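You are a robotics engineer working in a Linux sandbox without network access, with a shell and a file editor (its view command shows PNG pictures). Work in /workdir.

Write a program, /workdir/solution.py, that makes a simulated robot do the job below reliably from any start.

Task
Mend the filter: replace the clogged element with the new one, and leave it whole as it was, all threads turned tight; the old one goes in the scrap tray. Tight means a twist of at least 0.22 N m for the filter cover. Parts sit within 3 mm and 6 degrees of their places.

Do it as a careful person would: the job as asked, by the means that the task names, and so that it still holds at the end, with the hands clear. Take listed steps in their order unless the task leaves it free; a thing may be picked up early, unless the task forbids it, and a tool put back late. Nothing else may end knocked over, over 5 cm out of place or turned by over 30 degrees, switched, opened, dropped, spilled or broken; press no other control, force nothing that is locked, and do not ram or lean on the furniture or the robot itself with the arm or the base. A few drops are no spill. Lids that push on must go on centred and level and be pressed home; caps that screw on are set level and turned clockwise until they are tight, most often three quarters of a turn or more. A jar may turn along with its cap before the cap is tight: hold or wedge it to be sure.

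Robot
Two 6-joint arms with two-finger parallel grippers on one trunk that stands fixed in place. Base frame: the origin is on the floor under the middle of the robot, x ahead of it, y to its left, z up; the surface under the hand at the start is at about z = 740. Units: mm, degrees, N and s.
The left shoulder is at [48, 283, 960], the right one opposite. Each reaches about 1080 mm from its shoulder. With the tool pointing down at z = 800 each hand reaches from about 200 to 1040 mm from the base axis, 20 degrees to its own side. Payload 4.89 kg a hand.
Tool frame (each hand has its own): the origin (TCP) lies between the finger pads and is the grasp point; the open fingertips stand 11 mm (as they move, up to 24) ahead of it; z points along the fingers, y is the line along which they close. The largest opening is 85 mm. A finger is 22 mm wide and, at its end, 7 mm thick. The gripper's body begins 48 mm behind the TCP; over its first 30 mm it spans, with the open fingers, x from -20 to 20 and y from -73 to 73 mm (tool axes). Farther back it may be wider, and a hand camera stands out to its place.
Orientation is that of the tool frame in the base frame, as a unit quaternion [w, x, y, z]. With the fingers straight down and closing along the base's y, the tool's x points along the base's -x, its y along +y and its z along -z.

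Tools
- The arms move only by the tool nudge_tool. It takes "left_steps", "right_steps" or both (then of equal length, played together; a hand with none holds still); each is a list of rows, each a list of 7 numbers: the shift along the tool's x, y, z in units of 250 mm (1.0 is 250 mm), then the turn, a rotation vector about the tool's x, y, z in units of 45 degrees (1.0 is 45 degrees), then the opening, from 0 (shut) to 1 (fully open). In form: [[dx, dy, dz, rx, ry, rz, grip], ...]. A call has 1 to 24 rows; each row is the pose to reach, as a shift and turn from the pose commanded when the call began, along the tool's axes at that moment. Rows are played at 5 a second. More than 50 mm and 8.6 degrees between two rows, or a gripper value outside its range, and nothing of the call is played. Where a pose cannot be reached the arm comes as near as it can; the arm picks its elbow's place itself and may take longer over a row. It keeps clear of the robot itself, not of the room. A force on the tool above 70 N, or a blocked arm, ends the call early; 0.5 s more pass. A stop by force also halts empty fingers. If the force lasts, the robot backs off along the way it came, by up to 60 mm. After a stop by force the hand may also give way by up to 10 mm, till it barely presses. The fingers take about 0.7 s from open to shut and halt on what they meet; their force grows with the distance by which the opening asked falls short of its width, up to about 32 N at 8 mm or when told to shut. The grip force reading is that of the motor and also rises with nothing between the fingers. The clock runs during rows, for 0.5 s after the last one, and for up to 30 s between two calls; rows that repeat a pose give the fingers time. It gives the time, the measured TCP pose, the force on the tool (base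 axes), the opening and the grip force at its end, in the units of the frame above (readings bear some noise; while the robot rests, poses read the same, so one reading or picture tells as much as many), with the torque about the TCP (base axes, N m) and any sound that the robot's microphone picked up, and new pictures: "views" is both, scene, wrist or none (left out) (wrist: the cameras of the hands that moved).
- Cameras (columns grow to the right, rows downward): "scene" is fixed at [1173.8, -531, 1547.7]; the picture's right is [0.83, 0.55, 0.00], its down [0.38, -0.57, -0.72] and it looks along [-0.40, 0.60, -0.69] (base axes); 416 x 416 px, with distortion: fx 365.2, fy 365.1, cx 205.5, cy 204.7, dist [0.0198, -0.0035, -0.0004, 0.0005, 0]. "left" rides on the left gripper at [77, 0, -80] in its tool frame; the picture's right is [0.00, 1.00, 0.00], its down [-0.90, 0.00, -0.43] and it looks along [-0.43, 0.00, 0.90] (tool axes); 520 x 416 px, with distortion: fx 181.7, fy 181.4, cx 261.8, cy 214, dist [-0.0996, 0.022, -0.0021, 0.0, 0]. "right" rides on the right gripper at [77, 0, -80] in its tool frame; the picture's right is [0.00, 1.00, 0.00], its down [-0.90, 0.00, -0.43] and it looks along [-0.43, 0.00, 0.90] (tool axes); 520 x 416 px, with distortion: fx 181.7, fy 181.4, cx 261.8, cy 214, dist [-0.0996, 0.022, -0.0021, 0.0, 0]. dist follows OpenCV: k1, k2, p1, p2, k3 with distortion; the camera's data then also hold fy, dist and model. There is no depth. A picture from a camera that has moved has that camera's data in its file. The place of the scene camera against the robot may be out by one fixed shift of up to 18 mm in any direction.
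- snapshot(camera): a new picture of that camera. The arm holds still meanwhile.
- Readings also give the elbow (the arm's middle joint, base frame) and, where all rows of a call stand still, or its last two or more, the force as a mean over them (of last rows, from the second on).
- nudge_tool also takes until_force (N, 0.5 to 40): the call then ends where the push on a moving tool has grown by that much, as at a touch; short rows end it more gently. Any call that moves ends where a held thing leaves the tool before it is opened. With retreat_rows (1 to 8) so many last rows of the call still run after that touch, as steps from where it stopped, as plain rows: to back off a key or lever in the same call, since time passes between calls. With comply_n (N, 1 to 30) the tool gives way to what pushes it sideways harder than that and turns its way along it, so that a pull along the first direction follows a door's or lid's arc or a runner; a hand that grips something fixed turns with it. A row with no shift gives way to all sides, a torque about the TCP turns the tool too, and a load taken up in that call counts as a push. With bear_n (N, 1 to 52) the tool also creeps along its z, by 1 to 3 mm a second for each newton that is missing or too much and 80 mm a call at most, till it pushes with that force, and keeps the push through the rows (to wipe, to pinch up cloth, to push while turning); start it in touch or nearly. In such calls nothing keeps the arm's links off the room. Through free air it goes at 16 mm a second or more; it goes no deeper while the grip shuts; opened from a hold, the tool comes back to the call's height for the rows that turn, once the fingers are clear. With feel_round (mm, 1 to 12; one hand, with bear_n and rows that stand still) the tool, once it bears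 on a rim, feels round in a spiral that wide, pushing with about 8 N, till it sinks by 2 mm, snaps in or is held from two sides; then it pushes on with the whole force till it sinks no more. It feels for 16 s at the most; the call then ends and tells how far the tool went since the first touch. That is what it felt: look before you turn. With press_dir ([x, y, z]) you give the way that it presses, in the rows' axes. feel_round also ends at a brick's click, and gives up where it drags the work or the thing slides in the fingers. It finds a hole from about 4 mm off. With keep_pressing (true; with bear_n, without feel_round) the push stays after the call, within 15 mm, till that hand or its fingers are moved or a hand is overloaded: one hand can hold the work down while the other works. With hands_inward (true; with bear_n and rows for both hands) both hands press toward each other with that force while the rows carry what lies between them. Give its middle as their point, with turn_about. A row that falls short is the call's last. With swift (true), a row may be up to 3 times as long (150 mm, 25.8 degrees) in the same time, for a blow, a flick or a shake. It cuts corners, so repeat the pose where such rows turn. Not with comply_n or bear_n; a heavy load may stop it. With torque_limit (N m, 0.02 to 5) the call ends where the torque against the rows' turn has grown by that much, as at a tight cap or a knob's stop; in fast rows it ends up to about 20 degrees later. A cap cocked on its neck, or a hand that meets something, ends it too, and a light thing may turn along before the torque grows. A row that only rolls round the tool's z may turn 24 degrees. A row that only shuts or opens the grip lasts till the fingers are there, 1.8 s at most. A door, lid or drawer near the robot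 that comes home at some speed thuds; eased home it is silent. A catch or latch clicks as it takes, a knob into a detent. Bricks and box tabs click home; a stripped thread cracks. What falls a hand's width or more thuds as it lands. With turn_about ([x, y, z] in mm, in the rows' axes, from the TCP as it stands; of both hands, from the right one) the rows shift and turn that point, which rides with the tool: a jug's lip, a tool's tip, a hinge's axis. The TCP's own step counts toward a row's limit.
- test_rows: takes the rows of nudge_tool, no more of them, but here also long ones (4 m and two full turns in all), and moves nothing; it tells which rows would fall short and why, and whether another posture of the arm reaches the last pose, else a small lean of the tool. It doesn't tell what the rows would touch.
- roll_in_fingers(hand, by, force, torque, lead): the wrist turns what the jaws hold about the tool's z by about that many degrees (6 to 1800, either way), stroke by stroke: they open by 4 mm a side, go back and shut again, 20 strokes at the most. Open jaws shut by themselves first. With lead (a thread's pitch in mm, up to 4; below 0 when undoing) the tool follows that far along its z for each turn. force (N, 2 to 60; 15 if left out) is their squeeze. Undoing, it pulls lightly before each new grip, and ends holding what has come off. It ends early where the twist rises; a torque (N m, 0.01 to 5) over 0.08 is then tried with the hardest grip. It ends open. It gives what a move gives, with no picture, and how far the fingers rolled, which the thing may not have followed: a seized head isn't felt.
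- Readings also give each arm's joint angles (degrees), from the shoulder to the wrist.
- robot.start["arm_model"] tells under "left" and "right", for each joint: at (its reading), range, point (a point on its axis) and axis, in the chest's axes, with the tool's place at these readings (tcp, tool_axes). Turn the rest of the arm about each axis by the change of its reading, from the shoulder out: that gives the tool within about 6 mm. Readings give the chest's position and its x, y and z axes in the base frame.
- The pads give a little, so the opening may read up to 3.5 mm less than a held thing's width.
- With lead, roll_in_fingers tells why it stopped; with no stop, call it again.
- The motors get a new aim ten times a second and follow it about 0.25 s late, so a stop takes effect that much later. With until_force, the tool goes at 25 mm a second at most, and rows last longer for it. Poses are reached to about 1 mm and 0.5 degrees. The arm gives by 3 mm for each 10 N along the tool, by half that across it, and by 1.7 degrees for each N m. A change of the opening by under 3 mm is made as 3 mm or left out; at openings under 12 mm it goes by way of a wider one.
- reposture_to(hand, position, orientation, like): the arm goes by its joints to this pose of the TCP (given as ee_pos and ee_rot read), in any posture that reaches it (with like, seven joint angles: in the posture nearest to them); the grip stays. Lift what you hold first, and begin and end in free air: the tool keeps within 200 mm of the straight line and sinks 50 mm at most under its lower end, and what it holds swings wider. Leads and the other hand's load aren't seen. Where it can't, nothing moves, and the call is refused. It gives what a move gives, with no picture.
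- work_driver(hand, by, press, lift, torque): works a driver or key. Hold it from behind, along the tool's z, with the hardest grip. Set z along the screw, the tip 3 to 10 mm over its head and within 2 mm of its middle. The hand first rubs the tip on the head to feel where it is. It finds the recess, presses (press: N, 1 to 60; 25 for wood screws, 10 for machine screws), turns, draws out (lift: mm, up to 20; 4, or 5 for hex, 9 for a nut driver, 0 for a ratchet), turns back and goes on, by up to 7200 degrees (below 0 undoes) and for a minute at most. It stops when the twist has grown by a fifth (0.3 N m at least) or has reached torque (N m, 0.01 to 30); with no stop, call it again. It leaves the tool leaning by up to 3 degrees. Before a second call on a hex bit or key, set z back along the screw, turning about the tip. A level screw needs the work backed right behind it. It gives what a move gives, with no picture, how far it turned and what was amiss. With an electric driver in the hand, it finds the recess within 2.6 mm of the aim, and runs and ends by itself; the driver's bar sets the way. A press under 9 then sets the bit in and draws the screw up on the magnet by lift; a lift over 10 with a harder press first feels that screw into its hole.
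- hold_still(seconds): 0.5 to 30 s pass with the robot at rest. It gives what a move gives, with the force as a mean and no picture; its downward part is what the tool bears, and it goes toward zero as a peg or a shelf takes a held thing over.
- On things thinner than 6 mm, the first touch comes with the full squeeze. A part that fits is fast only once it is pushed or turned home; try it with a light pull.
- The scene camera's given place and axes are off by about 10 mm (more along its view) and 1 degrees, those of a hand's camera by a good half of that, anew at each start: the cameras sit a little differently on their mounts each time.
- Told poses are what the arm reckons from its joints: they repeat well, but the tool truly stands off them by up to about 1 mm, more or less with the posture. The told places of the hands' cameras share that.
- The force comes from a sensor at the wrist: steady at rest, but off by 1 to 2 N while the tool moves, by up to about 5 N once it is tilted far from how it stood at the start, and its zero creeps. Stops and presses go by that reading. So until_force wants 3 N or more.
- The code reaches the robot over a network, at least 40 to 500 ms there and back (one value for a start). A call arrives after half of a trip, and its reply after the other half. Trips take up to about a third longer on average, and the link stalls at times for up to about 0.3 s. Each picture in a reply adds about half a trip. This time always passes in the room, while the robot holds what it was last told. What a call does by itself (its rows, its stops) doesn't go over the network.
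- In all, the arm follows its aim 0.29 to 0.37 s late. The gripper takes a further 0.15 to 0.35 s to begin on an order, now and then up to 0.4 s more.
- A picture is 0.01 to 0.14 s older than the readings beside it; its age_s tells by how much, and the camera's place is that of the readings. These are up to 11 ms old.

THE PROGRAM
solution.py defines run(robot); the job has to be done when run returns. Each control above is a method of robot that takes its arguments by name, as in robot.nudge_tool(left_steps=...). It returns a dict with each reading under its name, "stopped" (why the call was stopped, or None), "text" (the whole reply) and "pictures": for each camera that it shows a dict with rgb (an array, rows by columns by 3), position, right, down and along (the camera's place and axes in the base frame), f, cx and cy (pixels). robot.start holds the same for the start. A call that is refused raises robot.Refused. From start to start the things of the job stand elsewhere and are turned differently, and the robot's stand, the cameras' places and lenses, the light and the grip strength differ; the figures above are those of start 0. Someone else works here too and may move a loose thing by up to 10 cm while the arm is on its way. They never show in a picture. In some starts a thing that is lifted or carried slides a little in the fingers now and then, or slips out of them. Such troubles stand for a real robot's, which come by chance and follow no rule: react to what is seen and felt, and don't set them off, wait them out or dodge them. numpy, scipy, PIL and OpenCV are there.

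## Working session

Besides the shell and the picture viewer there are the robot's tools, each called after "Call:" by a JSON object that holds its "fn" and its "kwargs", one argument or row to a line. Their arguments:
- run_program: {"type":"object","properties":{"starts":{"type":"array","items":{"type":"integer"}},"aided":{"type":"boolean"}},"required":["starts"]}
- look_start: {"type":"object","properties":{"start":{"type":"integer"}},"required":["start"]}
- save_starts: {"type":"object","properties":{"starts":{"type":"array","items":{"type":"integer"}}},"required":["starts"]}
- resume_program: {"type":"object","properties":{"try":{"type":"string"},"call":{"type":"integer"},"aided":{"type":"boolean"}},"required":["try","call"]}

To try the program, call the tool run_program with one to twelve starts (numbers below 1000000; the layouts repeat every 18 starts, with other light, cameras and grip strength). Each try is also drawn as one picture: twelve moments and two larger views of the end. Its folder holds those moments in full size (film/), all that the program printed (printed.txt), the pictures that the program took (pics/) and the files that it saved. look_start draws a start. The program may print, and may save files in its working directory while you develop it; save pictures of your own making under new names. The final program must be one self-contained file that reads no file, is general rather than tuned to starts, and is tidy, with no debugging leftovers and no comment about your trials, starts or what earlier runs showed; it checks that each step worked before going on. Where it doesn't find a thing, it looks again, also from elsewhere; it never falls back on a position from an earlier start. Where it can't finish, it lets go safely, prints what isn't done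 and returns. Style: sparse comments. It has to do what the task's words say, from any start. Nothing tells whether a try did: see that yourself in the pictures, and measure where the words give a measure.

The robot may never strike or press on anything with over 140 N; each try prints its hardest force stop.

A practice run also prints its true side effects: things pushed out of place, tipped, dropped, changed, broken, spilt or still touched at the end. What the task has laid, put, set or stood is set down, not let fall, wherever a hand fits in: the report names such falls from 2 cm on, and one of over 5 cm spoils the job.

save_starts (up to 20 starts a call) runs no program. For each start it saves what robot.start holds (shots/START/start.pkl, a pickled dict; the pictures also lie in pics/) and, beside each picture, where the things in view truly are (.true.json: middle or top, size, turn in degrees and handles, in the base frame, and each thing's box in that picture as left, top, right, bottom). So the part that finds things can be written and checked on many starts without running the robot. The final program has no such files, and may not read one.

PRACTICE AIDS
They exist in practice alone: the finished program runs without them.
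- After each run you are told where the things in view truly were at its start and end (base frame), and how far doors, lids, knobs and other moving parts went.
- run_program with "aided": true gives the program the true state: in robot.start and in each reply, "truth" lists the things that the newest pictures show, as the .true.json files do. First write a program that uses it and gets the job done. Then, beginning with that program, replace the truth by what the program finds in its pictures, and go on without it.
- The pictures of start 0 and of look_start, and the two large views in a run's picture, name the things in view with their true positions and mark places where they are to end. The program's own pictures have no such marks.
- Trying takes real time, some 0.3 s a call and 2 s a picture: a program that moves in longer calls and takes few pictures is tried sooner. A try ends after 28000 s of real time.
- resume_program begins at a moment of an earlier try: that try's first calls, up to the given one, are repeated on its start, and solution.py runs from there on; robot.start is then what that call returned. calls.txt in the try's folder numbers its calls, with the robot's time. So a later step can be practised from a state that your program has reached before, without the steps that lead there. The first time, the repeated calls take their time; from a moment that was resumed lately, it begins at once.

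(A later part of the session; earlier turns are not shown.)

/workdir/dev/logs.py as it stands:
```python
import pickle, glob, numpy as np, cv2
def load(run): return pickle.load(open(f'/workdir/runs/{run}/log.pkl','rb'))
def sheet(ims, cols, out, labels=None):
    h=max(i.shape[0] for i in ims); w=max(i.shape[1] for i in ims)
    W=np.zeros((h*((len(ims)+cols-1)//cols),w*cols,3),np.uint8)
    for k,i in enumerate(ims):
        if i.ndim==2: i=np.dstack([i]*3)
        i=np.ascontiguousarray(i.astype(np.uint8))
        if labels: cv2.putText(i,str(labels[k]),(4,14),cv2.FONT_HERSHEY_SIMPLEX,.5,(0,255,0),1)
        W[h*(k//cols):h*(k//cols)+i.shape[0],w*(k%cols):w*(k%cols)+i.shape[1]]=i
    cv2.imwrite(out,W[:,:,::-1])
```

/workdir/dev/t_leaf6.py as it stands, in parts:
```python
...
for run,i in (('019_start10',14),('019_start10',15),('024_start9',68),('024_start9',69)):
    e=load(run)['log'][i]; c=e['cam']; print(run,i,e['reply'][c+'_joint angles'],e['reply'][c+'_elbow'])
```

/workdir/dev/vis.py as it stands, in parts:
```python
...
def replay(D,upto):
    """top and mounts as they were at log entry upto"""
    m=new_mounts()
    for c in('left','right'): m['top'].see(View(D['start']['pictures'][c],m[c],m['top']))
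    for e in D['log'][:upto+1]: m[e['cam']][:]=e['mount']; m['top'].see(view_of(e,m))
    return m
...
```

```bash
cd /workdir; cat dev/src/47_find.py
```

```text
# ---------------------------------------------------------------- finding things

MARKS = {'filter': ['red'], 'tray': ['metal'], 'cover': ['flank'], 'valve': ['blue'], 'spring': ['wire'],
         'old element': ['sludge', 'steel'], 'new element': ['paper', 'steel']}


class Patch:
    """The pixels round a place in one view, to try poses of a thing on."""

    def __init__(self, view, room, centre, radius, count=900):
        ring = view.pixels(centre + radius * np.vstack([np.eye(3), -np.eye(3), direction(np.arange(45, 360, 90))]))
        low, high = np.maximum(ring.min(0), 0), np.minimum(ring.max(0), view.shape)
        step = max(1.0, np.sqrt(np.prod(np.maximum(high - low, 1)) / count))
        pixels = pixel_grid(view, low, high, step).reshape(-1, 2)
        self.eye, self.rays = view.eye, view.rays(pixels) if len(pixels) else np.zeros((0, 3))
        self.depth, self.known = view.behind(room, self.rays)
        self.gains = view.gains(pixels, self.known)
        self.area = (step * np.linalg.norm(centre - view.eye) / view.focal[0]) ** 2 * (self.rays @ view.axes[:, 2]) ** 3

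    def score(self, thing, poses):
        """For each pose: the area that speaks for it less the area that speaks against it, and the area that can tell."""
        depth, look = thing.cast(poses.local(self.eye)[:, None], self.rays @ poses.frame)
        shown = (depth < self.depth + 0.5) * self.area
        telling = (self.known < LOOK['print']) & (look != self.known)
        return np.array([(self.gains[np.arange(len(self.rays)), look] * shown).sum(1), (shown * telling).sum(1)])


def sunk(room, part, pose):
    """Whether a part would be in the table or in the leaflet."""
    in_leaflet = 'leaflet' in room and THINGS['leaflet'].gap(room['leaflet'].local(pose.centre[None]))[0] < 0
    return in_leaflet or pose.centre[2] < TABLE + part.height(pose.tilt) - 6


def evidence(views, room, name, pose):
    """How well the views bear out a pose, from -1 to 1, and how much of the thing each of them shows."""
    thing = THINGS[name]
    if name in PARTS and sunk(room, thing, pose):
        return -1.0, 0.0
    one = Pose(pose.centre[None], pose.axis[None], pose.yaw[None])
    score, area = sum(Patch(view, room.without(name), pose.centre, 1.1 * thing.size).score(thing, one)[:, 0] for view in views)
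    return score / max(area, 1.0), area / len(views) / np.prod(np.sort(thing.high - thing.low)[1:])


def borne_out(views, room, name, pose):
    quality, shown = evidence(views, room, name, pose)
    return quality > 0.22 and shown > 0.06


def marked(gains, name):
    return np.maximum(gains[:, [LOOK[look] for look in MARKS[name]]].max(1), 0)


def hints(view, room, name, count=3):
    """Places where the view has a spot of the thing's colour that nothing known accounts for."""
    grid = pixel_grid(view, (0, 0), view.shape, 2)
    pixels = grid.reshape(-1, 2)
    rays = view.rays(pixels)
    depth, known = view.behind(room, rays)
    places = view.eye + rays * depth[:, None]
    gains = marked(view.gains(pixels, known), name).reshape(grid.shape[:2]).astype(np.float32)
    size = 0.22 * THINGS[name].size * view.focal[0] / (view.eye[2] - TABLE)
    spots = cv2.GaussianBlur(gains, (0, 0), size) - 0.8 * cv2.GaussianBlur(gains, (0, 0), 3 * size)
    peaks = (spots == cv2.dilate(spots, np.ones((2 * int(2 * size) + 1,) * 2))) & (spots > 0.08)
    best = np.argsort(-(spots * peaks).ravel())[:min(count, peaks.sum())]
    lift = 0.0 if name == 'filter' else 0.45 * (THINGS[name].high - THINGS[name].low)[2]
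    return [places[i] + rays[i] * lift / rays[i, 2] for i in best]


def descend(views, room, name, rows, reach, scale, rounds):
    """Improve rows of (x, y, z, tilt, heading) by trial. With no scale for z they rest on what lies under them."""
    thing, rng = THINGS[name], np.random.default_rng(0)
    patches = [Patch(view, room, np.median(rows[:, :3], 0), thing.size + reach) for view in views]
    for _ in range(rounds):
        if not scale[2]:
            rows[:, 2] = room.ground(rows) + thing.height(rows[:, 3]) if name in PARTS else TABLE
        scores = sum(patch.score(thing, pose_of(rows))[0] for patch in patches)
        top, scale = rows[np.argsort(-scores)[:8]], 0.62 * np.array(scale)
        rows = np.vstack([top, top[rng.integers(0, 8, 70)] + rng.normal(size=(70, 5)) * scale])
    return scores.max(), rows


def pose_of(rows):
    return Pose(rows[..., :3], direction(rows[..., 4], rows[..., 3]), rows[..., 4])


def rest_near(views, room, name, near, spread):
    """For each way to rest, the pose near a place that the views bear out best: (score, pose), best first."""
    rng, room, found = np.random.default_rng(0), room.without(name), []
    for tilt in PARTS[name].rests if name in PARTS else (0,):
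        count = 300 if tilt % 180 or name not in PARTS else 100
        headings = rng.uniform(30, 150, count) if name == 'leaflet' else rng.uniform(0, 360, count)
        rows = np.column_stack([near + rng.normal(size=(count, 3)) * spread, np.full(count, tilt), headings])
        rows = descend(views, room, name, rows, 1.5 * spread, [0.6 * spread, 0.6 * spread, 0, 0, 25], 3)[1]
        rows[8:24] = np.tile(rows[:8], (2, 1)) + np.outer(np.repeat([180 * (name != 'leaflet'), 0], 8), [0, 0, 0, 0, 1])
        score, rows = descend(views, room, name, rows, 0.4 * spread, [0.2 * spread, 0.2 * spread, 0, 0, 12], 4)
        found.append((score, pose_of(rows[0])))
    return sorted(found, key=lambda item: -item[0])


def haunts(room, name):
    """Poses that a part can fall into other than on open ground."""
    if name == 'spring':
        return [riding(room['valve'])] if 'valve' in room else []
    return [room.seat(name, over) for over in (0, *PARTS[name].catches)] if name in PARTS else []


def spot(view, room, name):
    """About where a thing is that may be anywhere in the view, or None."""
    found = [rest_near([view], room, name, near, 6 + 0.3 * THINGS[name].size)[0] for near in hints(view, room, name)]
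    for _, pose in sorted(found, key=lambda item: -item[0]):
        quality, shown = evidence([view], room, name, pose)
        if quality > 0.33 and shown > (0.25 if name in PARTS else 0.12) and stands_out(view, room, name, pose):
            return pose
    return next((pose for pose in haunts(room, name) if borne_out([view], room, name, pose)), None)


def merit(views, room, name, pose):
    quality, shown = evidence(views, room, name, pose)
    return quality + 4 * min(shown, 0.15)


def locate(views, room, name, near):
    """The likeliest pose of a part by several views from afar. A single view can mistake how far off it is."""
    spots = [pose.centre for pose in (spot(view, room, name) for view in views) if pose is not None]
    places = [near] + [place for place in spots if np.linalg.norm(place - near) < 160]
    poses = [rest_near(views, room, name, place, 6 + 0.3 * PARTS[name].size)[0][1] for place in places]
    return max(poses + haunts(room, name), key=lambda pose: merit(views, room, name, pose))


def track(views, room, name, rise=0.0):
    """A thing's pose close to where it was last, resting as it did, give or take a rise."""
    pose, riders, rng = room[name], room.riders(name), np.random.default_rng(0)
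    tilted = name in PARTS and 1 < pose.tilt < 179
    turn, spread = 8.0 * (tilted or name not in PARTS), 4 + THINGS[name].size / 30
    scale = np.array([spread, spread, rise + 1e-6, 0, turn])
    for _ in range(3):
        rows = np.tile([*pose.centre, pose.tilt, heading(pose.axis) if tilted else pose.yaw], (90, 1))
        rows[1:] += rng.normal(size=(89, 5)) * scale
        rows = descend(views, room.without(name, *riders), 'laden' if riders else name, rows, 12, 0.6 * scale, 5)[1]
        before, pose = pose, pose_of(rows[0])
        if np.linalg.norm(pose.centre - before.centre) < spread:
            break
    if name == 'spring':
        return pose
    starts = [(pose, (4, 2.5, 1.5)), (pose, (7, 4, 2.5, 1.5))]
    starts += [(room[name], (4, 2.5, 1.5))] * bool(np.linalg.norm(pose.centre - room[name].centre) < 6)
    fits = [sharpen(views, room.having(name, start), name, [4, 4, rise, 0, 0, turn], reaches) for start, reaches in starts]
    return min(fits, key=lambda fit: fit[1])[0]


def coil_axis(views, centre):
    """The spring's axis: it runs across the lines of its coils in every view."""
    planes = np.zeros((3, 3))
    for view in views:
        middle = view.pixels(centre)
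        radius = 9 * view.focal[0] / np.linalg.norm(centre - view.eye)
        pixels = pixel_grid(view, middle - radius, middle + radius, 1).reshape(-1, 2)
        pixels = pixels[np.linalg.norm(pixels - middle, axis=1) < radius]
        if len(pixels) > 20:
            grey = np.log(cv2.GaussianBlur(view.beside_wood.mean(2), (0, 0), 0.6) + 0.1)
            slopes = np.column_stack([cv2.Scharr(grey, -1, *order)[pixels[:, 1], pixels[:, 0]] for order in ((1, 0), (0, 1))])
            (weak, strong), ways = np.linalg.eigh(slopes.T @ slopes)
            normal = unit(np.cross(*view.rays(middle + np.outer([-1, 1], ways[:, 1]))))
            planes += (strong - weak) / (strong + weak + 1e-9) * np.outer(normal, normal)
    choices = np.vstack([direction(np.arange(0.0, 180.0, 2.0)), UP])
    return choices[np.argmin(((choices @ planes) * choices).sum(1))]


def study(views, room, name, near):
    """The pose of a part from several close views, however it lies."""
    part, room, found = PARTS[name], room.without(name), []
    starts = [pose for _, pose in rest_near(views, room, name, near, 4 + 0.15 * part.size)[:3]]
    for start in starts + [pose for pose in haunts(room, name) if np.linalg.norm((pose.centre - near)[:2]) < 40]:
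        rows = np.tile([*start.centre, start.tilt, start.yaw], (60, 1))
        rows[1:] += np.random.default_rng(0).normal(size=(59, 5)) * [2, 2, 3, 6, 6]
        pose = pose_of(descend(views, room, name, rows, 10, [2, 2, 2, 5, 5], 6)[1][0])
        if name == 'spring':
            pose, miss = Pose(pose.centre, coil_axis(views, pose.centre)), 0.0
        else:
            pose, miss = sharpen(views, Room(room, **{name: pose}), name, [3, 3, 3, 12, 12, 12], (5, 4, 3, 2))
        found.append((merit(views, room, name, pose) - miss, pose))
    pose = max(found, key=lambda item: item[0])[1]
    ends = [pose, Pose(pose.centre, -pose.axis)]
    pose = max(ends, key=lambda end: evidence(views, room, name, end)[0] if 180 in part.rests else -end.tilt)
    tilt = min(part.rests, key=lambda rest: abs(rest - pose.tilt))
    height = room.ground(pose.centre[None])[0] + part.height(tilt)
    if abs(tilt - pose.tilt) < 60 / part.size ** 0.6:
        if abs(height - pose.centre[2]) < 3.5:
            return Pose(at(pose.centre, height), direction(heading(pose.axis), tilt))
        if tilt == 0:
            return Pose(pose.centre)
    return pose


def stands_out(view, room, name, pose):
    """Whether the thing's colour ends at its outline, as that of the floor or a cabinet would not."""
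    around = Patch(view, Room(room, **{name: pose}), pose.centre, 1.8 * THINGS[name].size + 10)
    return (marked(around.gains, name) > 0.5).mean() < 0.15


def sharpen(views, room, name, spreads, reaches=(4, 2.5, 1.5), frame=np.eye(3)):
    """Fit a thing's outline, shifting and turning it on the frame's axes by about the spreads. Gives its pose and the mean miss."""
    trial = Room(room)

    def apply(values):
        trial.update(room.having(name, room[name].moved(frame @ values[:3], frame @ values[3:])))

    misses = fit_edges(views, trial, [name], apply, np.maximum(spreads, 1e-3), reaches)[1]
    return trial[name], np.append(np.minimum(np.abs(misses), 1), [1] * 3).mean()


def find_leaflet(views):
    """The pose of the leaflet, wherever it stands on the table, or None. One view may show just a corner of it."""
    top = views[0].top
    places = top.cells[::6, ::6][top.inward[::6, ::6] > 0]
    rows = np.array([(*place, 0, yaw) for place in places for yaw in range(30, 151, 20)])
    scores = sum(Patch(view, Room(), places.mean(0), 900.0, 500).score(THINGS['leaflet'], pose_of(rows))[0] for view in views)
    fits = [rest_near(views, Room(), 'leaflet', row[:3], 40.0)[0][1] for row in rows[np.argsort(-scores)[:3]]]
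    pose = max(fits, key=lambda fit: np.prod(evidence(views, Room(), 'leaflet', fit)))
    quality, shown = evidence(views, Room(), 'leaflet', pose)
    return pose if quality > 0.5 and shown > 0.25 else None


def find_carton(views):
    """The pose of the carton of wipes, by the strip of tape along its lid, or None."""
    top, found = views[0].top, [(0.55, None)]
    by_table = cv2.dilate(top.inward, np.ones((31, 31))) > 0
    offsets = top.cells[:21, :21] - top.cells[10, 10]
    for view in views:
        pixels = view.pixels(top.cells + 110 * UP)
        tape, card = (np.float32((np.abs(sample(view.tones, pixels) - tone) < [0.08, 0.11, 0.5]).all(-1) & view.inside(pixels))
                      for tone in ((0.06, -0.18, 0.0), (-0.08, 0.13, 0.1)))
        for yaw in np.arange(0.0, 180.0, 4.0):
            along, across = (np.abs(offsets @ direction(yaw + turn)) for turn in (0, 90))
            strip, flanks = (along < 80) & (across < 23), (along < 80) & (np.abs(across - 42) < 15)
            scores = cv2.filter2D(tape, -1, strip / strip.sum()) * cv2.filter2D(card, -1, flanks / flanks.sum()) * by_table
            found.append((scores.max(), Pose(top.cells.reshape(-1, 3)[scores.argmax()], UP, yaw)))
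    return max(found, key=lambda item: item[0])[1]


def align(views, room, mount):
    """Fit the mount of one camera and the pose of the closed filter to views from all sides. Tells whether they all agree."""
    mount[:] = 0
    apparent = [rest_near([view], room.without('cover'), 'filter', room['filter'].centre, 14.0)[0][1] for view in views]
    rows, sides = [np.eye(5)[2:] * 0.3], [np.zeros(3)]
    for view, pose in zip(views, apparent):
        ray = pose.centre - view.eye
        rows.append(np.hstack([np.eye(2), np.outer(ray[:2] / ray[2], view.told[2]) - view.told[:2]]))
        sides.append(pose.centre[:2])
    first = np.linalg.lstsq(np.vstack(rows), np.concatenate(sides), rcond=None)[0]
    yaw = np.degrees(np.angle(sum(np.exp(2j * np.radians(pose.yaw)) for pose in apparent))) / 2

    def apply(values):
        room['filter'] = Pose(at(first[:2] + values[:2], TABLE), UP, yaw + values[2])
        room['cover'] = room.seat('cover', -THREAD)
        mount[:] = values[3:] + [*first[2:], 0, 0, 0]

    misses = fit_edges(views, room, ['filter', 'cover'], apply, [10, 10, 5, 8, 8, 12, 0.7, 0.7, 0.7], (8, 6, 4, 2.5, 1.5))[1]
    room['filter'] = max((room['filter'].moved(0, turn * UP) for turn in (0, 180)), key=lambda pose: evidence(views, room, 'filter', pose)[0])
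    agreed = np.sum(np.abs(misses) < 0.6) / max(len(misses), 100)
    return len(views) > 2 and agreed > 0.65 and min(evidence([view], room, 'filter', room['filter'])[0] for view in views) > 0.7
```

```bash
cd /workdir; ls runs/045_start135; cut -c1-200 runs/045_start135/trace.txt | grep -v 'grip_cover\|turn_cover' | head -190
```

```text
calls.txt
film
film.png
log.pkl
pics
printed.txt
solution.py
trace.txt
  293 look #0 right [819.5 -40.  915.8  17.7   0.3]
  293 search ['spring']
  293   spot spring none 
  298   look #1 right [ 682.1 -191.8 1094.7   47.6   30. ]
  298   spot spring none 
  303   look #2 right [ 667.3   98.1 1096.   -42.3   29.6]
  303   spot spring none 
  308   look #3 right [634.2 -16.1 962.1  24.  -14.8]
  308   spot spring: [ 617.3 -288.7  750.5] t90 h-100 off [-114.7 -430.7   -5.5] true t180 0.82 0.34
  308   examine spring
  312     look #4 right [ 618.7 -288.2  941.4   -0.2   -0. ]
  318     look #5 right [ 617.1 -288.2  940.6 -120.    -0.1]
  318     spot spring: [ 790.4 -339.5  754.5] t90 h-89 off [  58.4 -481.5   -1.5] true t180 0.67 1.10
  318     spot spring: [ 589.9 -311.8  750.5] t90 h21 off [-142.1 -453.8   -5.5] true t180 0.94 0.30
  323     look #6 right [ 614.1 -299.8  901.7  -91.5   -0.2]
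  329     look #7 right [ 642.8 -301.2  807.9   -1.3  -30.1]
  337     look #8 right [ 627.6 -307.6  814.   148.6   15.2]
  337     spring: None true [732.0, 142.0, 756.0] t180
  350   look #9 right [628.2 -74.5 962.6 144.3  15.2]
  350   spot spring: [ 599.4 -312.6  750.5] t90 h-145 off [-132.6 -454.6   -5.5] true t180 0.87 0.31
  350   examine spring
  354     look #10 right [ 598.3 -312.1  940.1  117.2   -0. ]
  359     look #11 right [ 599.6 -313.5  940.7   -2.9    0. ]
  359     spot spring: [ 622.2 -272.4  751.1] t0 off [-109.8 -414.4   -4.9] true t180 0.57 0.27
  359     spot spring: [ 791.2 -345.5  754.5] t90 h-79 off [  59.2 -487.5   -1.5] true t180 0.63 1.08
  366     look #12 right [ 621.1 -273.8  901.   -88.9   -0. ]
  372     look #13 right [ 647.9 -273.   808.4    1.3  -29.9]
  380     look #14 right [ 645.  -287.8  807.9  151.1   30.1]
  380     spring: None true [732.0, 142.0, 756.0] t180
  391   look #15 right [ 819.6 -280.4  969.9    0.2   -0.1]
  391   spot spring none 
  397   look #16 right [ 819.5 -280.4  969.7 -119.5   -0.2]
  397   spot spring: [ 850.8 -364.5  750.5] t90 h6 off [ 118.8 -506.5   -5.5] true t180 0.50 0.62
  397   examine spring
  400     look #17 right [ 851.6 -363.9  940.9 -125.7   -0.1]
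  406     look #18 right [ 850.6 -365.2  940.4   -5.5   -0.1]
  406     spot spring none 
  406     spot spring none 
  415     look #19 right [ 848.  -356.   795.1 -154.9   -0.1]
  420     look #20 right [ 847.8 -355.8  820.2  -65.3    0.1]
  426     look #21 right [ 848.4 -356.3  795.2   25.    -0.2]
  426     spring: None true [732.0, 142.0, 756.0] t180
  448   look #22 right [ 791.1  148.   962.5 -118.6  -15.1]
  448   spot spring: [783.3 162.7 750.5] t90 h57 off [51.3 20.7 -5.5] true t180 0.92 0.27
  448   examine spring
  459     look #23 left [783.7 163.6 940.2  -9.5  -0.2]
  464     look #24 left [782.9 163.  941.  -99.7   0.1]
  464     spot spring: [ 637.6 -183.8  750.5] t90 h167 off [ -94.4 -325.8   -5.5] true t180 0.67 0.25
  464     spot spring: [708.9 135.5 824.6] t90 h113 off [-23.1  -6.5  68.6] true t180 0.63 0.83
  472     look #25 left [ 705.8  133.9  866.5 -162.9   -0.2]
  479     look #26 left [705.4 133.7 866.8 -43.3  -0.1]
  485     look #27 left [705.5 134.5 865.6  77.2   0.1]
  485     spring: None true [732.0, 142.0, 756.0] t180
  500   look #28 right [770.6 167.7 961.8  31.2  14.7]
  500   spot spring none 
  500   !! Astray cannot find the spring [770.6 167.7 961.8  31.2  14.7]
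  500 bring_near cover
  500   take cover left pick [ 727.7  134.6  792.8 -132.7   35. ] place [800.8 301.8 772.5  45.  -55. ] tilt 90 cost 378
  517     look #29 left [ 727.8  134.9  850.6 -132.6   34.8]
  517       confirm cover: cover: [725.  130.9 777. ] t180 off [-1.  -1.1  0. ] true t180 q 0.69 0.58
  528       look #30 left [ 727.2  133.5  792.6 -132.4   35.3]
  528       note_grip cover: held [ 6.2 -0.4 14.7] pitch 144.7 w 59.9 true [ 7.4  0.1 13.8] t180
  529   set_down  left pick [ 727.7  134.6  792.8 -132.7   35. ] place [800.8 301.8 772.5  45.  -55. ] tilt 90 cost 378
  552 look #31 left [799.1 301.5 889.9  45.3 -55. ]
  552 search ['spring']
  552   spot spring: [ 600.5 -338.   751.1] t0 off [-174.5 -614.    -3.9] true t90 0.66 0.62
  552   examine cover
  558     look #32 left [790.6 290.  959.1   0.5   0.5]
  563     look #33 left [ 790.4  290.2  959.6 -120.    -0.1]
  563     spot cover: [790.5 290.1 769.5] t90 h-138 off [-0.5  1.1  0.5] true t90 0.96 1.08
  563     spot cover: [790.1 289.7 769.5] t90 h46 off [-0.9  0.7  0.5] true t90 0.95 1.11
  572     look #34 left [ 790.4  288.9  828.7 -120.     0. ]
  577     look #35 left [790.5 288.9 828.6   0.6  -0.1]
  582     look #36 left [791.1 289.5 829.4 120.3  -0.1]
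  582     cover: [790.8 288.7 769.5] t90 h-134 off [-0.2 -0.3  0.5] true t90
  582   examine spring
  596     look #37 right [ 599.8 -338.1  941.3   -5.4   -0. ]
  602     look #38 right [ 600.9 -337.5  940.9 -125.7    0.3]
  602     spot spring none 
  602     spot spring: [ 589.5 -304.8  750.5] t90 h9 off [-185.5 -580.8   -4.5] true t90 0.90 0.26
  608     look #39 right [ 616.9 -299.8  901.1  -91.6   -0. ]
  614     look #40 right [ 643.9 -300.5  808.8   -1.2  -29.7]
  621     look #41 right [ 628.2 -307.2  813.7  148.4   15.1]
  621     spring: None true [775.0, 276.0, 755.0] t90
  637   look #42 left [ 860.6  412.1  960.9 -118.9   30.1]
  637   spot spring: [ 573.  -392.9  751.1] t0 off [-202.  -668.9   -3.9] true t90 0.94 0.82
  637   examine spring
  644     look #43 right [ 573.5 -392.9  940.9  -12.3    0.1]
  650     look #44 right [ 573.7 -393.1  941.1 -132.     0.3]
  650     spot spring: [ 769.1 -361.7  783.1] t0 off [  -5.9 -637.7   28.1] true t90 0.49 1.04
  650     spot spring none 
  665     look #45 right [ 819.9  -38.8  908.3 -102.5    0.3]
  670     look #46 right [819.9 -38.8 908.5  18.1   0.1]
  675     look #47 right [819.9 -39.3 907.4 137.1  -0.1]
  675     spring: None true [775.0, 276.0, 755.0] t90
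  686   look #48 left [ 648.9  383.3 1034.3  -28.9   29.7]
  686   spot spring none 
  690   look #49 left [979.9 299.8 962.3   0.9  15.2]
  690   spot spring none 
  698   look #50 left [987.4 330.7 962.1 150.9 -15. ]
  698   spot spring: [820.3 -96.4 757. ] t90 h-25 off [  45.3 -372.4    2. ] true t90 0.59 0.32
  698   examine spring
  703     look #51 left [816.8 -48.  939.5  94.4 -14.9]
  708     look #52 left [776.3 -75.1 940.7 -25.8  14.8]
  708     spot spring: [ 509.3 -356.1  750.5] t90 h-153 off [-265.7 -632.1   -4.5] true t90 0.79 0.39
  708     spot spring: [ 601.6 -322.   750.5] t90 h-126 off [-173.4 -598.    -4.5] true t90 0.76 0.39
  728     look #53 right [ 826.  -101.6  821.9  -74.7  -29.9]
  736     look #54 right [ 810.8 -102.   821.3   75.2   29.9]
  743     look #55 right [818.6 -74.8 914.3 164.9   0.1]
  743     spring: None true [775.0, 276.0, 755.0] t90
  751   look #56 right [744.7  37.1 962.6  24.3  14.6]
  751   spot spring none 
  756   look #57 right [793.5   1.9 962.4 -95.5 -14.6]
  756   spot spring: [392.  268.9 750.5] t90 h-96 off [-383.    -7.1   -4.5] true t90 0.87 0.34
  756   examine spring
  762     look #58 right [392.3 270.  942.  -66.2  -0.2]
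  768     look #59 right [392.9 269.  940.7  54.3  -0.2]
  768     spot spring: [377.1 300.8 750.5] t90 h-80 off [-397.9   24.8   -4.5] true t90 0.87 0.69
  768     spot spring: [373.9 345.5 750.5] t90 h77 off [-401.1   69.5   -4.5] true t90 0.81 0.61
  778     look #60 right [375.8 355.  815.9  -1.6   0.2]
  784     look #61 right [375.4 354.6 900.9  88.9   0.3]
  794     look #62 right [367.  354.7 790.3 178.4 -15.1]
  794     spring: [354.9 360.9 758.5] t0 off [-420.1   84.9    3.5] true t90
  794 bring_near valve
  794   take valve right pick [819.9 -39.2 871.1  17.6   0. ] place [ 729.6 -159.3  773.1   10.5    0. ] tilt 0.0 cost 105
  829     look #63 right [819.9 -39.  901.5  17.6   0.1]
  829       confirm valve: valve: [820.1 -39.2 851. ] t0 off [0.1 0.8 0. ] true t0 q 0.81 0.81
  837       look #64 right [819.8 -39.2 870.5  17.6  -0.4]
  837       note_grip valve: held [-0.4  0.4 19.5] pitch 0.3 w 31.6 true [-0.4  0.2 19.5] t0
  840   set_down  right pick [819.9 -39.2 871.1  17.6   0. ] place [ 729.6 -159.3  773.1   10.5    0. ] tilt 0.0 cost 105
  860   look #65 right [ 729.6 -159.3  803.    10.8   -0. ]
  860     confirm valve: valve: [ 730.  -158.7  753. ] t0 off [0.  0.3 0. ] true t0 q 0.69 0.80
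  860 scrap old element
  860   take old element right pick [819.6 -39.3 846.7   2.6   0. ] place [ 810.  -287.   824.8   -0.1    0. ] tilt 0.0 cost 53
  874     look #66 right [820.3 -39.5 907.    2.6   0.2]
  874       confirm old element: old element: [819.6 -38.8 806. ] t0 off [-0.4  1.2 -0. ] true t0 q 0.72 0.15
  887       look #67 right [819.9 -38.7 846.9   2.9  -0.3]
  887       note_grip old element: held [ 0.   0.3 40.9] pitch 0.3 w 39.2 true [-0.3 -0.6 40.9] t1
  905   look #68 right [ 809.7 -287.   869.3   -0.1   -0.2]
  905     confirm tray: tray: [ 809.7 -288.8  740. ] t0 off [ -0.3   1.2 -16. ] true t0 q 0.70 1.08
  905   set_down  right pick [819.6 -39.3 846.7   2.6   0. ] place [ 809.7 -288.8  824.8   -0.1    0. ] tilt 0.0 cost 53
  916 check 
  919   look #69 right [ 810.1 -289.   854.1   -0.1   -0.2]
  925   look #70 right [ 809.8 -288.6  854.2 -120.2   -0.1]
  925     confirm tray: tray: [ 809.8 -289.   740. ] t0 off [ -0.2   1.  -16. ] true t0 q 0.96 0.84
  925     confirm old element: old element: [ 809.8 -288.6  784.1] t0 off [-0.2  0.4  0.1] true t0 q 0.57 0.80
  925 install new element
  925   bring_near new element
  925     take new element right pick [801.5 161.3 820.2  45.   10. ] place [ 908.  -190.5  820.2   36.4   10. ] tilt 0.0 cost 169
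  958       look #71 right [801.9 161.5 858.4  44.6  10.4]
  958         confirm new element: new element: [803.  164.  780.1] t0 off [0.  1.  0.1] true t0 q 0.81 0.81
  966         look #72 right [801.6 162.4 820.4  45.2   9.9]
  966         note_grip new element: held [ 4.8  0.2 40.1] pitch -9.9 w 39.5 true [ 5.6 -0.3 40. ] t0
  967     set_down  right pick [801.5 161.3 820.2  45.   10. ] place [ 908.  -190.5  820.2   36.4   10. ] tilt 0.0 cost 169
  996     look #73 right [ 908.1 -190.7  859.    36.1   10.1]
  996       confirm new element: new element: [ 909.  -188.6  780.1] t0 off [-0.   1.4  0.1] true t0 q 0.80 0.80
  996 install new element
  996   take new element right pick [ 909.  -188.6  820.8    6.5    0. ] place [819.6 -39.3 846.8  17.6   0. ] tilt 0.0 cost 2
 1001     look #74 right [ 908.6 -188.3  857.     6.7   -0.1]
 1001       confirm new element: new element: [ 908.9 -188.8  780.1] t0 off [-0.1  1.2  0.1] true t0 q 0.81 0.81
 1009       look #75 right [ 908.9 -189.   821.     6.2   -0.2]
 1009       note_grip new element: held [-0.2  0.  40.9] pitch 0.2 w 38.9 true [-0.3 -0.  41. ] t0
 1016   !! Dropped  [ 864.9 -115.9  907.5   13.1    0.3]
 1016 recover 
 1016   let_go 
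 1022 look #76 right [ 865.  -115.8  922.2   13.1   -0.4]
 1022 search ['new element']
 1022   spot new element: [ 885.9 -184.   759.5] t90 h116 off [-5.1 -1.  -0.5] true t90 0.80 0.98
 1022   examine new element
 1026     look #77 right [ 885.4 -184.3  949.5    7.    -0. ]
 1031     look #78 right [ 886.4 -184.2  949.5 -113.2   -0.1]
 1031     spot new element: [ 889.3 -182.7  759.5] t90 h-73 off [-1.7  0.3 -0.5] true t90 0.79 1.01
 1031     spot new element: [ 889.5 -183.7  759.5] t90 h110 off [-1.5 -0.7 -0.5] true t90 0.81 1.01
 1040     look #79 right [ 889.1 -184.   834.2 -142.9    0.1]
 1044     look #80 right [ 888.1 -184.5  808.9  -53.1   -0. ]
 1052     look #81 right [ 888.1 -184.5  808.8   96.9    0. ]
 1052     new element: [ 890.3 -183.1  759.5] t90 h108 off [-0.7 -0.1 -0.5] true t90
 1052 check 
 1061   look #82 right [ 809.6 -288.7  878.8    0.1    0.5]
 1067   look #83 right [ 809.8 -288.7  878.7 -120.7    0.1]
 1067     confirm tray: tray: [ 809.8 -288.9  740. ] t0 off [ -0.2   1.1 -16. ] true t0 q 0.96 0.88
 1067     confirm old element: old element: [ 809.6 -288.7  784.1] t0 off [-0.4  0.3  0.1] true t0 q 0.50 0.79
 1067 install new element
 1067   bring_near new element
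 1067     take new element right pick [ 888.1 -176.4  771.   -71.7   10. ] place [ 932.6 -189.3  771.     0.    10. ] tilt 90 cost 142
 1080       look #84 right [ 888.  -175.2  818.1  -71.4    9.7]
 1080         confirm new element: new element: [ 890.3 -183.9  759.5] t90 h108 off [-0.7 -0.9 -0.5] true t90 q 0.64 0.96
 1090         look #85 right [ 888.1 -177.1  770.8  -72.4    9.8]
 1090         note_grip new element: held [-5.1 -0.1 12.3] pitch 80.2 w 39.5 true [-4.3  0.  11.7] t90
 1091     set_down  right pick [ 888.1 -176.4  771.   -71.7   10. ] place [ 932.6 -189.3  771.     0.    10. ] tilt 90 cost 142
```

View /workdir/runs/045_start135/film.png

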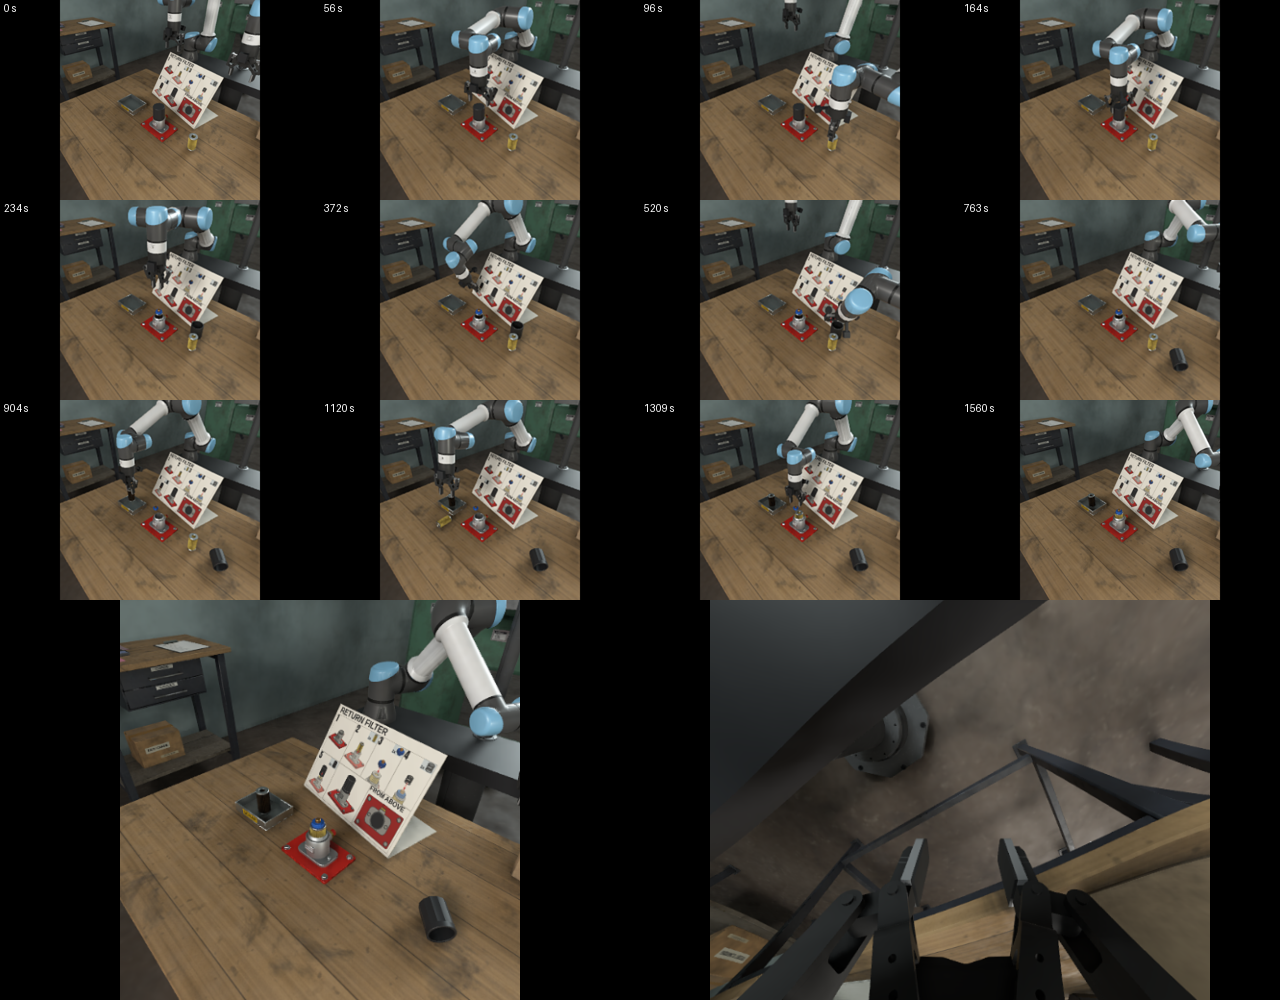

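```bash
cd /workdir; cut -c1-170 runs/045_start135/trace.txt | grep -v 'grip_cover\|turn_cover' | sed -n '250,340p'; cat dev/vis.py
```

```text
 1388     !! Changed  [355.1 361.  808.   14.8  -0.2]
 1391 look #109 right [355.2 361.  867.6  14.8  -0.3]
 1391 search ['spring']
 1391   spot spring none 
 1397   look #110 right [354.7 361.1 970.1 -59.6  -0.1]
 1397   spot spring none 
 1403   look #111 right [355.6 360.8 970.2  59.7   0. ]
 1403   spot spring none 
 1406   look #112 right [355.1 121.5 969.9  49.1  -0.4]
 1406   spot spring none 
 1412   look #113 right [355.9 121.  970.5 -71.3  -0.2]
 1412   spot spring none 
 1420   look #114 left [354.9 601.2 970.5 -65.7  -0.1]
 1420   spot spring: [594.8 814.3 750.5] t90 h-95 off [-180.2  538.3   -4.5] true t90 0.84 0.83
 1420   examine spring
 1424     look #115 left [595.  814.8 940.6 -71.8  -0.2]
 1430     look #116 left [594.9 814.4 940.5  48.   -0. ]
 1430     spot spring: [668.9 894.3 750.5] t90 h42 off [-106.1  618.3   -4.5] true t90 0.87 1.06
 1430     spot spring none 
 1440     look #117 left [652.9 883.5 791.  -71.4  -0. ]
 1442     !! Bumped the left hand met something [655.6 879.3 791.1 -62.5   0.4]
 1442 recover the left hand met something
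 1442   let_go 
 1447 look #118 left [654.9 879.4 900.3 -62.5   0.2]
 1447 search ['spring']
 1447   spot spring: [267.5 162.  750.5] t90 h-18 off [-507.5 -114.    -4.5] true t90 0.95 0.58
 1447   examine spring
 1463     look #119 left [ 266.7  162.3  941.5 -147.3    0.1]
 1468     look #120 left [267.2 161.7 940.2 -27.4   0.1]
 1468     spot spring none 
 1468     spot spring: [264.5 290.8 750.5] t90 h68 off [-510.5   14.8   -4.5] true t90 0.64 1.06
 1493     look #121 right [264.5 288.9 790.9 -56.3   0. ]
 1495     !! Bumped the right hand fell short [263.9 289.5 790.9 -31.1  -0. ]
 1495 recover the right hand fell short
 1495   let_go 
 1500 look #122 right [263.9 289.5 790.9 -31.1  -0. ]
 1500 search ['spring']
 1500   spot spring: [320.4 431.8 750.5] t90 h97 off [-454.6  155.8   -4.5] true t90 0.74 0.82
 1500   examine spring
 1502     !! Bumped the right hand fell short [263.9 289.5 790.9 -31.1  -0. ]
 1502 recover the right hand fell short
 1502   let_go 
 1506 look #123 right [263.9 289.5 790.9 -31.1  -0. ]
 1506 search ['spring']
 1506   spot spring: [322.2 432.2 750.5] t90 h93 off [-452.8  156.2   -4.5] true t90 0.77 0.82
 1506   examine spring
 1509     !! Bumped the right hand fell short [263.9 289.5 790.9 -31.1  -0. ]
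 1509 recover the right hand fell short
 1509   let_go 
 1513 look #124 right [263.9 289.5 790.9 -31.1  -0. ]
 1513 search ['spring']
 1513   spot spring: [321.8 432.2 750.5] t90 h94 off [-453.2  156.2   -4.5] true t90 0.75 0.81
 1513   examine spring
 1516     !! Bumped the right hand fell short [263.9 289.5 790.9 -31.1  -0. ]
 1516 recover the right hand fell short
 1516   let_go 
 1520 look #125 right [263.9 289.5 790.9 -31.1  -0. ]
 1520 search ['spring']
 1520   spot spring: [322.2 431.3 750.5] t90 h90 off [-452.8  155.3   -4.5] true t90 0.76 0.82
 1520   examine spring
 1523     !! Bumped the right hand fell short [263.9 289.5 790.9 -31.1  -0. ]
 1523 recover the right hand fell short
 1523   let_go 
 1527 look #126 right [263.9 289.5 790.9 -31.1  -0. ]
 1527 search ['spring']
 1527   spot spring: [321.2 430.9 750.5] t90 h-89 off [-453.8  154.9   -4.5] true t90 0.73 0.82
 1527   examine spring
 1530     !! Bumped the right hand fell short [263.9 289.5 790.9 -31.1  -0. ]
 1530 recover the right hand fell short
 1530   let_go 
 1534 look #127 right [263.9 289.5 790.9 -31.1  -0. ]
 1534 search ['spring']
 1534   spot spring: [322.2 432.3 750.5] t90 h91 off [-452.8  156.3   -4.5] true t90 0.76 0.82
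 1534   examine spring
 1537     !! Bumped the right hand fell short [263.9 289.5 790.9 -31.1  -0. ]
 1537 recover the right hand fell short
 1537   let_go 
 1541 look #128 right [263.9 289.5 790.9 -31.1  -0. ]
 1541 search ['spring']
 1541   spot spring: [320.8 431.2 750.5] t90 h88 off [-454.2  155.2   -4.5] true t90 0.75 0.83
 1541   examine spring
 1544     !! Bumped the right hand fell short [263.9 289.5 790.9 -31.1  -0. ]
 1544 recover the right hand fell short
 1544   let_go 
 1548 look #129 right [263.9 289.5 790.9 -31.1  -0. ]
 1548 search ['spring']
 1548   spot spring: [321.8 432.2 750.5] t90 h92 off [-453.2  156.2   -4.5] true t90 0.76 0.82
 1548   examine spring
 1550     !! Bumped the right hand fell short [263.9 289.5 790.9 -31.1  -0. ]
 1550 recover the right hand fell short
 1550   let_go 
import sys; sys.path.insert(0,'/workdir/dev')
from logs import *
np.set_printoptions(precision=2, suppress=True, linewidth=170)
src=''.join(open(f'/workdir/dev/src/{f}.py').read() for f in '00_head 10_parts 20_arm 30_hand 40_plan 45_view 47_find 50_eyes 60_job'.split())
exec(compile(src,'src','exec'))
TR={'cover': 'filter cover', 'valve': 'bypass valve', 'spring': 'hold-down spring', 'old element': 'clogged element', 'new element': 'new element'}
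RUNS=['012_start0','013_start1','016_start2','012_start3','013_start4','016_start5','013_start6','012_start7','016_start8','013_start9','013_start10','016_start11','013_start13','016_start14','013_start15','016_start16','013_start17']
def start_room(D):
    T={}
    for e in D['log'][:9][::-1]: T.update(e['truth'])
    T.update({t['name']:t for t in D['start']['truth']})
    r=Room(); r['filter']=Pose(at(T['filter cover']['centre'],TABLE),UP,90.)
    t=T['scrap tray']; r['tray']=Pose(at(t.get('centre',t.get('top')),TABLE),UP,t['yaw'])
    t=T['leaflet']; r['leaflet']=Pose(at(np.array(t['centre'])-96.5*direction(t['yaw']+90.),TABLE),UP,t['yaw'])
    r['new element']=Pose(T['new element']['centre']); r['cover']=r.seat('cover',-THREAD)
    return r
def view_of(e,mounts):
    c=e['cam']
    if c=='scene': return View(e['pic'],mounts[c],mounts['top'])
    R=Rotation.from_quat(np.roll(e['reply'][c+'_ee_rot'],-1)).as_matrix()
    tool=Pose(e['reply'][c+'_ee_pos']); tool.frame=R
    return View(e['pic'],mounts[c],mounts['top'],tool,e['reply'][c+'_width'])
def new_mounts(): return dict({c:np.zeros(6) for c in('left','right','scene')},top=Top())
def room_of(e):
    R=Room()
    for n,(c,f,y) in e['room'].items(): R[n]=Pose(c,UP,y); R[n].frame=f
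    return R
def replay(D,upto):
    """top and mounts as they were at log entry upto"""
    m=new_mounts()
    for c in('left','right'): m['top'].see(View(D['start']['pictures'][c],m[c],m['top']))
    for e in D['log'][:upto+1]: m[e['cam']][:]=e['mount']; m['top'].see(view_of(e,m))
    return m
def crop(v,centre,size,poses=(),px=240):
    u=v.pixels(np.array(centre,float)); k=size*v.focal[0]/np.linalg.norm(centre-v.eye); sc=px/2/k
    im=cv2.warpAffine(v.picture['rgb'],np.array([[1/sc,0,u[0]-k],[0,1/sc,u[1]-k]]),(px,px),flags=cv2.INTER_CUBIC|cv2.WARP_INVERSE_MAP)
    for n,p in poses:
        for so in THINGS[n].sharp:
            for q in (v.pixels(p.world(so.edges(p.local(v.eye))[0]))-u+k)*sc:
                if np.abs(q).max()<1e4: cv2.circle(im,(int(q[0]),int(q[1])),0,(255,0,255) if so.look in('hole','brass') else (0,255,0),-1)
    return im
class FakeRobot:
    def __init__(s,start): s.start=start
def job_at(run,i):
    D=load(run); i%=len(D['log']); m=replay(D,i); e=D['log'][i]
    J=Job(FakeRobot(D['start'])); J.reply=e['reply']; J.room=room_of(e); J.top=m['top']
    J.main=min(J.hands,key=lambda h:np.linalg.norm((h.arm.base-J.room['filter'].centre)[:2]))
    return J,D
```

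```bash
cd /workdir; tail -75 runs/045_start135/calls.txt | cut -c1-260 | head -30; cat > dev/t_x.py <<'EOF'
from vis import *
D=load('045_start135')
for i in (60,61,62,117,121):
    e=D['log'][i]; print(i,e['cam'],e['reply'][e['cam']+'_joint angles'],e['reply'][e['cam']+'_elbow'], list(e['room']))
ims=[D['log'][i]['pic']['rgb'] for i in (60,62,117,121,19,7)]
im=np.vstack([np.hstack(ims[:3]),np.hstack(ims[3:])])
cv2.imwrite('/workdir/pics/x1.png',im[...,::-1])
m=replay(D,120); t=m['top']
cv2.imwrite('/workdir/pics/x2.png',cv2.resize(np.dstack([t.wood*255,(t.inward>0)*120,(t.inward>55)*120]).astype(np.uint8)[::-1,::-1],None,fx=4,fy=4,interpolation=0))
EOF
cd dev && python t_x.py
```

```text
709 1467.8 s hold_still
710 1467.9 s snapshot
711 1472.1 s nudge_tool
712 1475.7 s nudge_tool
713 1483.3 s nudge_tool
714 1490.8 s nudge_tool
715 1492.3 s nudge_tool
716 1493.4 s hold_still
717 1493.5 s snapshot
718 1495.2 s nudge_tool
719 1496.4 s hold_still
720 1497.4 s nudge_tool
721 1498.4 s nudge_tool
722 1499.5 s hold_still
723 1499.6 s snapshot
724 1501.1 s nudge_tool
725 1502.2 s nudge_tool
726 1503.3 s hold_still
727 1504.3 s nudge_tool
728 1505.3 s nudge_tool
729 1506.4 s hold_still
730 1506.5 s snapshot
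731 1508.0 s nudge_tool
732 1509.1 s nudge_tool
733 1510.2 s hold_still
734 1511.2 s nudge_tool
735 1512.2 s nudge_tool
736 1513.3 s hold_still
737 1513.5 s snapshot
738 1514.9 s nudge_tool
60 right [58.7, 57.2, 0.0, 52.5, 109.7, 90.2, 60.3] [240.1, -111.1, 1190.2] ['leaflet', 'carton', 'filter', 'tray', 'new element', 'old element', 'valve', 'cover', 'spring']
61 right [58.6, 52.9, 0.0, 47.9, 101.1, 89.8, -30.3] [231.0, -127.0, 1216.1] ['leaflet', 'carton', 'filter', 'tray', 'new element', 'old element', 'valve', 'cover', 'spring']
62 right [63.1, 56.7, 0.0, 60.7, 124.1, 103.6, -116.2] [214.9, -99.8, 1192.9] ['leaflet', 'carton', 'filter', 'tray', 'new element', 'old element', 'valve', 'cover', 'spring']
117 left [-48.3, 47.3, 0.0, 75.9, 123.3, 90.0, -119.6] [273.0, 649.0, 1248.0] ['leaflet', 'carton', 'filter', 'tray', 'cover', 'old element', 'new element', 'valve', 'spring']
121 right [63.5, 45.6, 0.0, 79.3, 125.0, 90.0, 119.8] [188.9, -145.1, 1257.0] ['leaflet', 'carton', 'filter', 'tray', 'cover', 'old element', 'new element', 'valve', 'spring']
```

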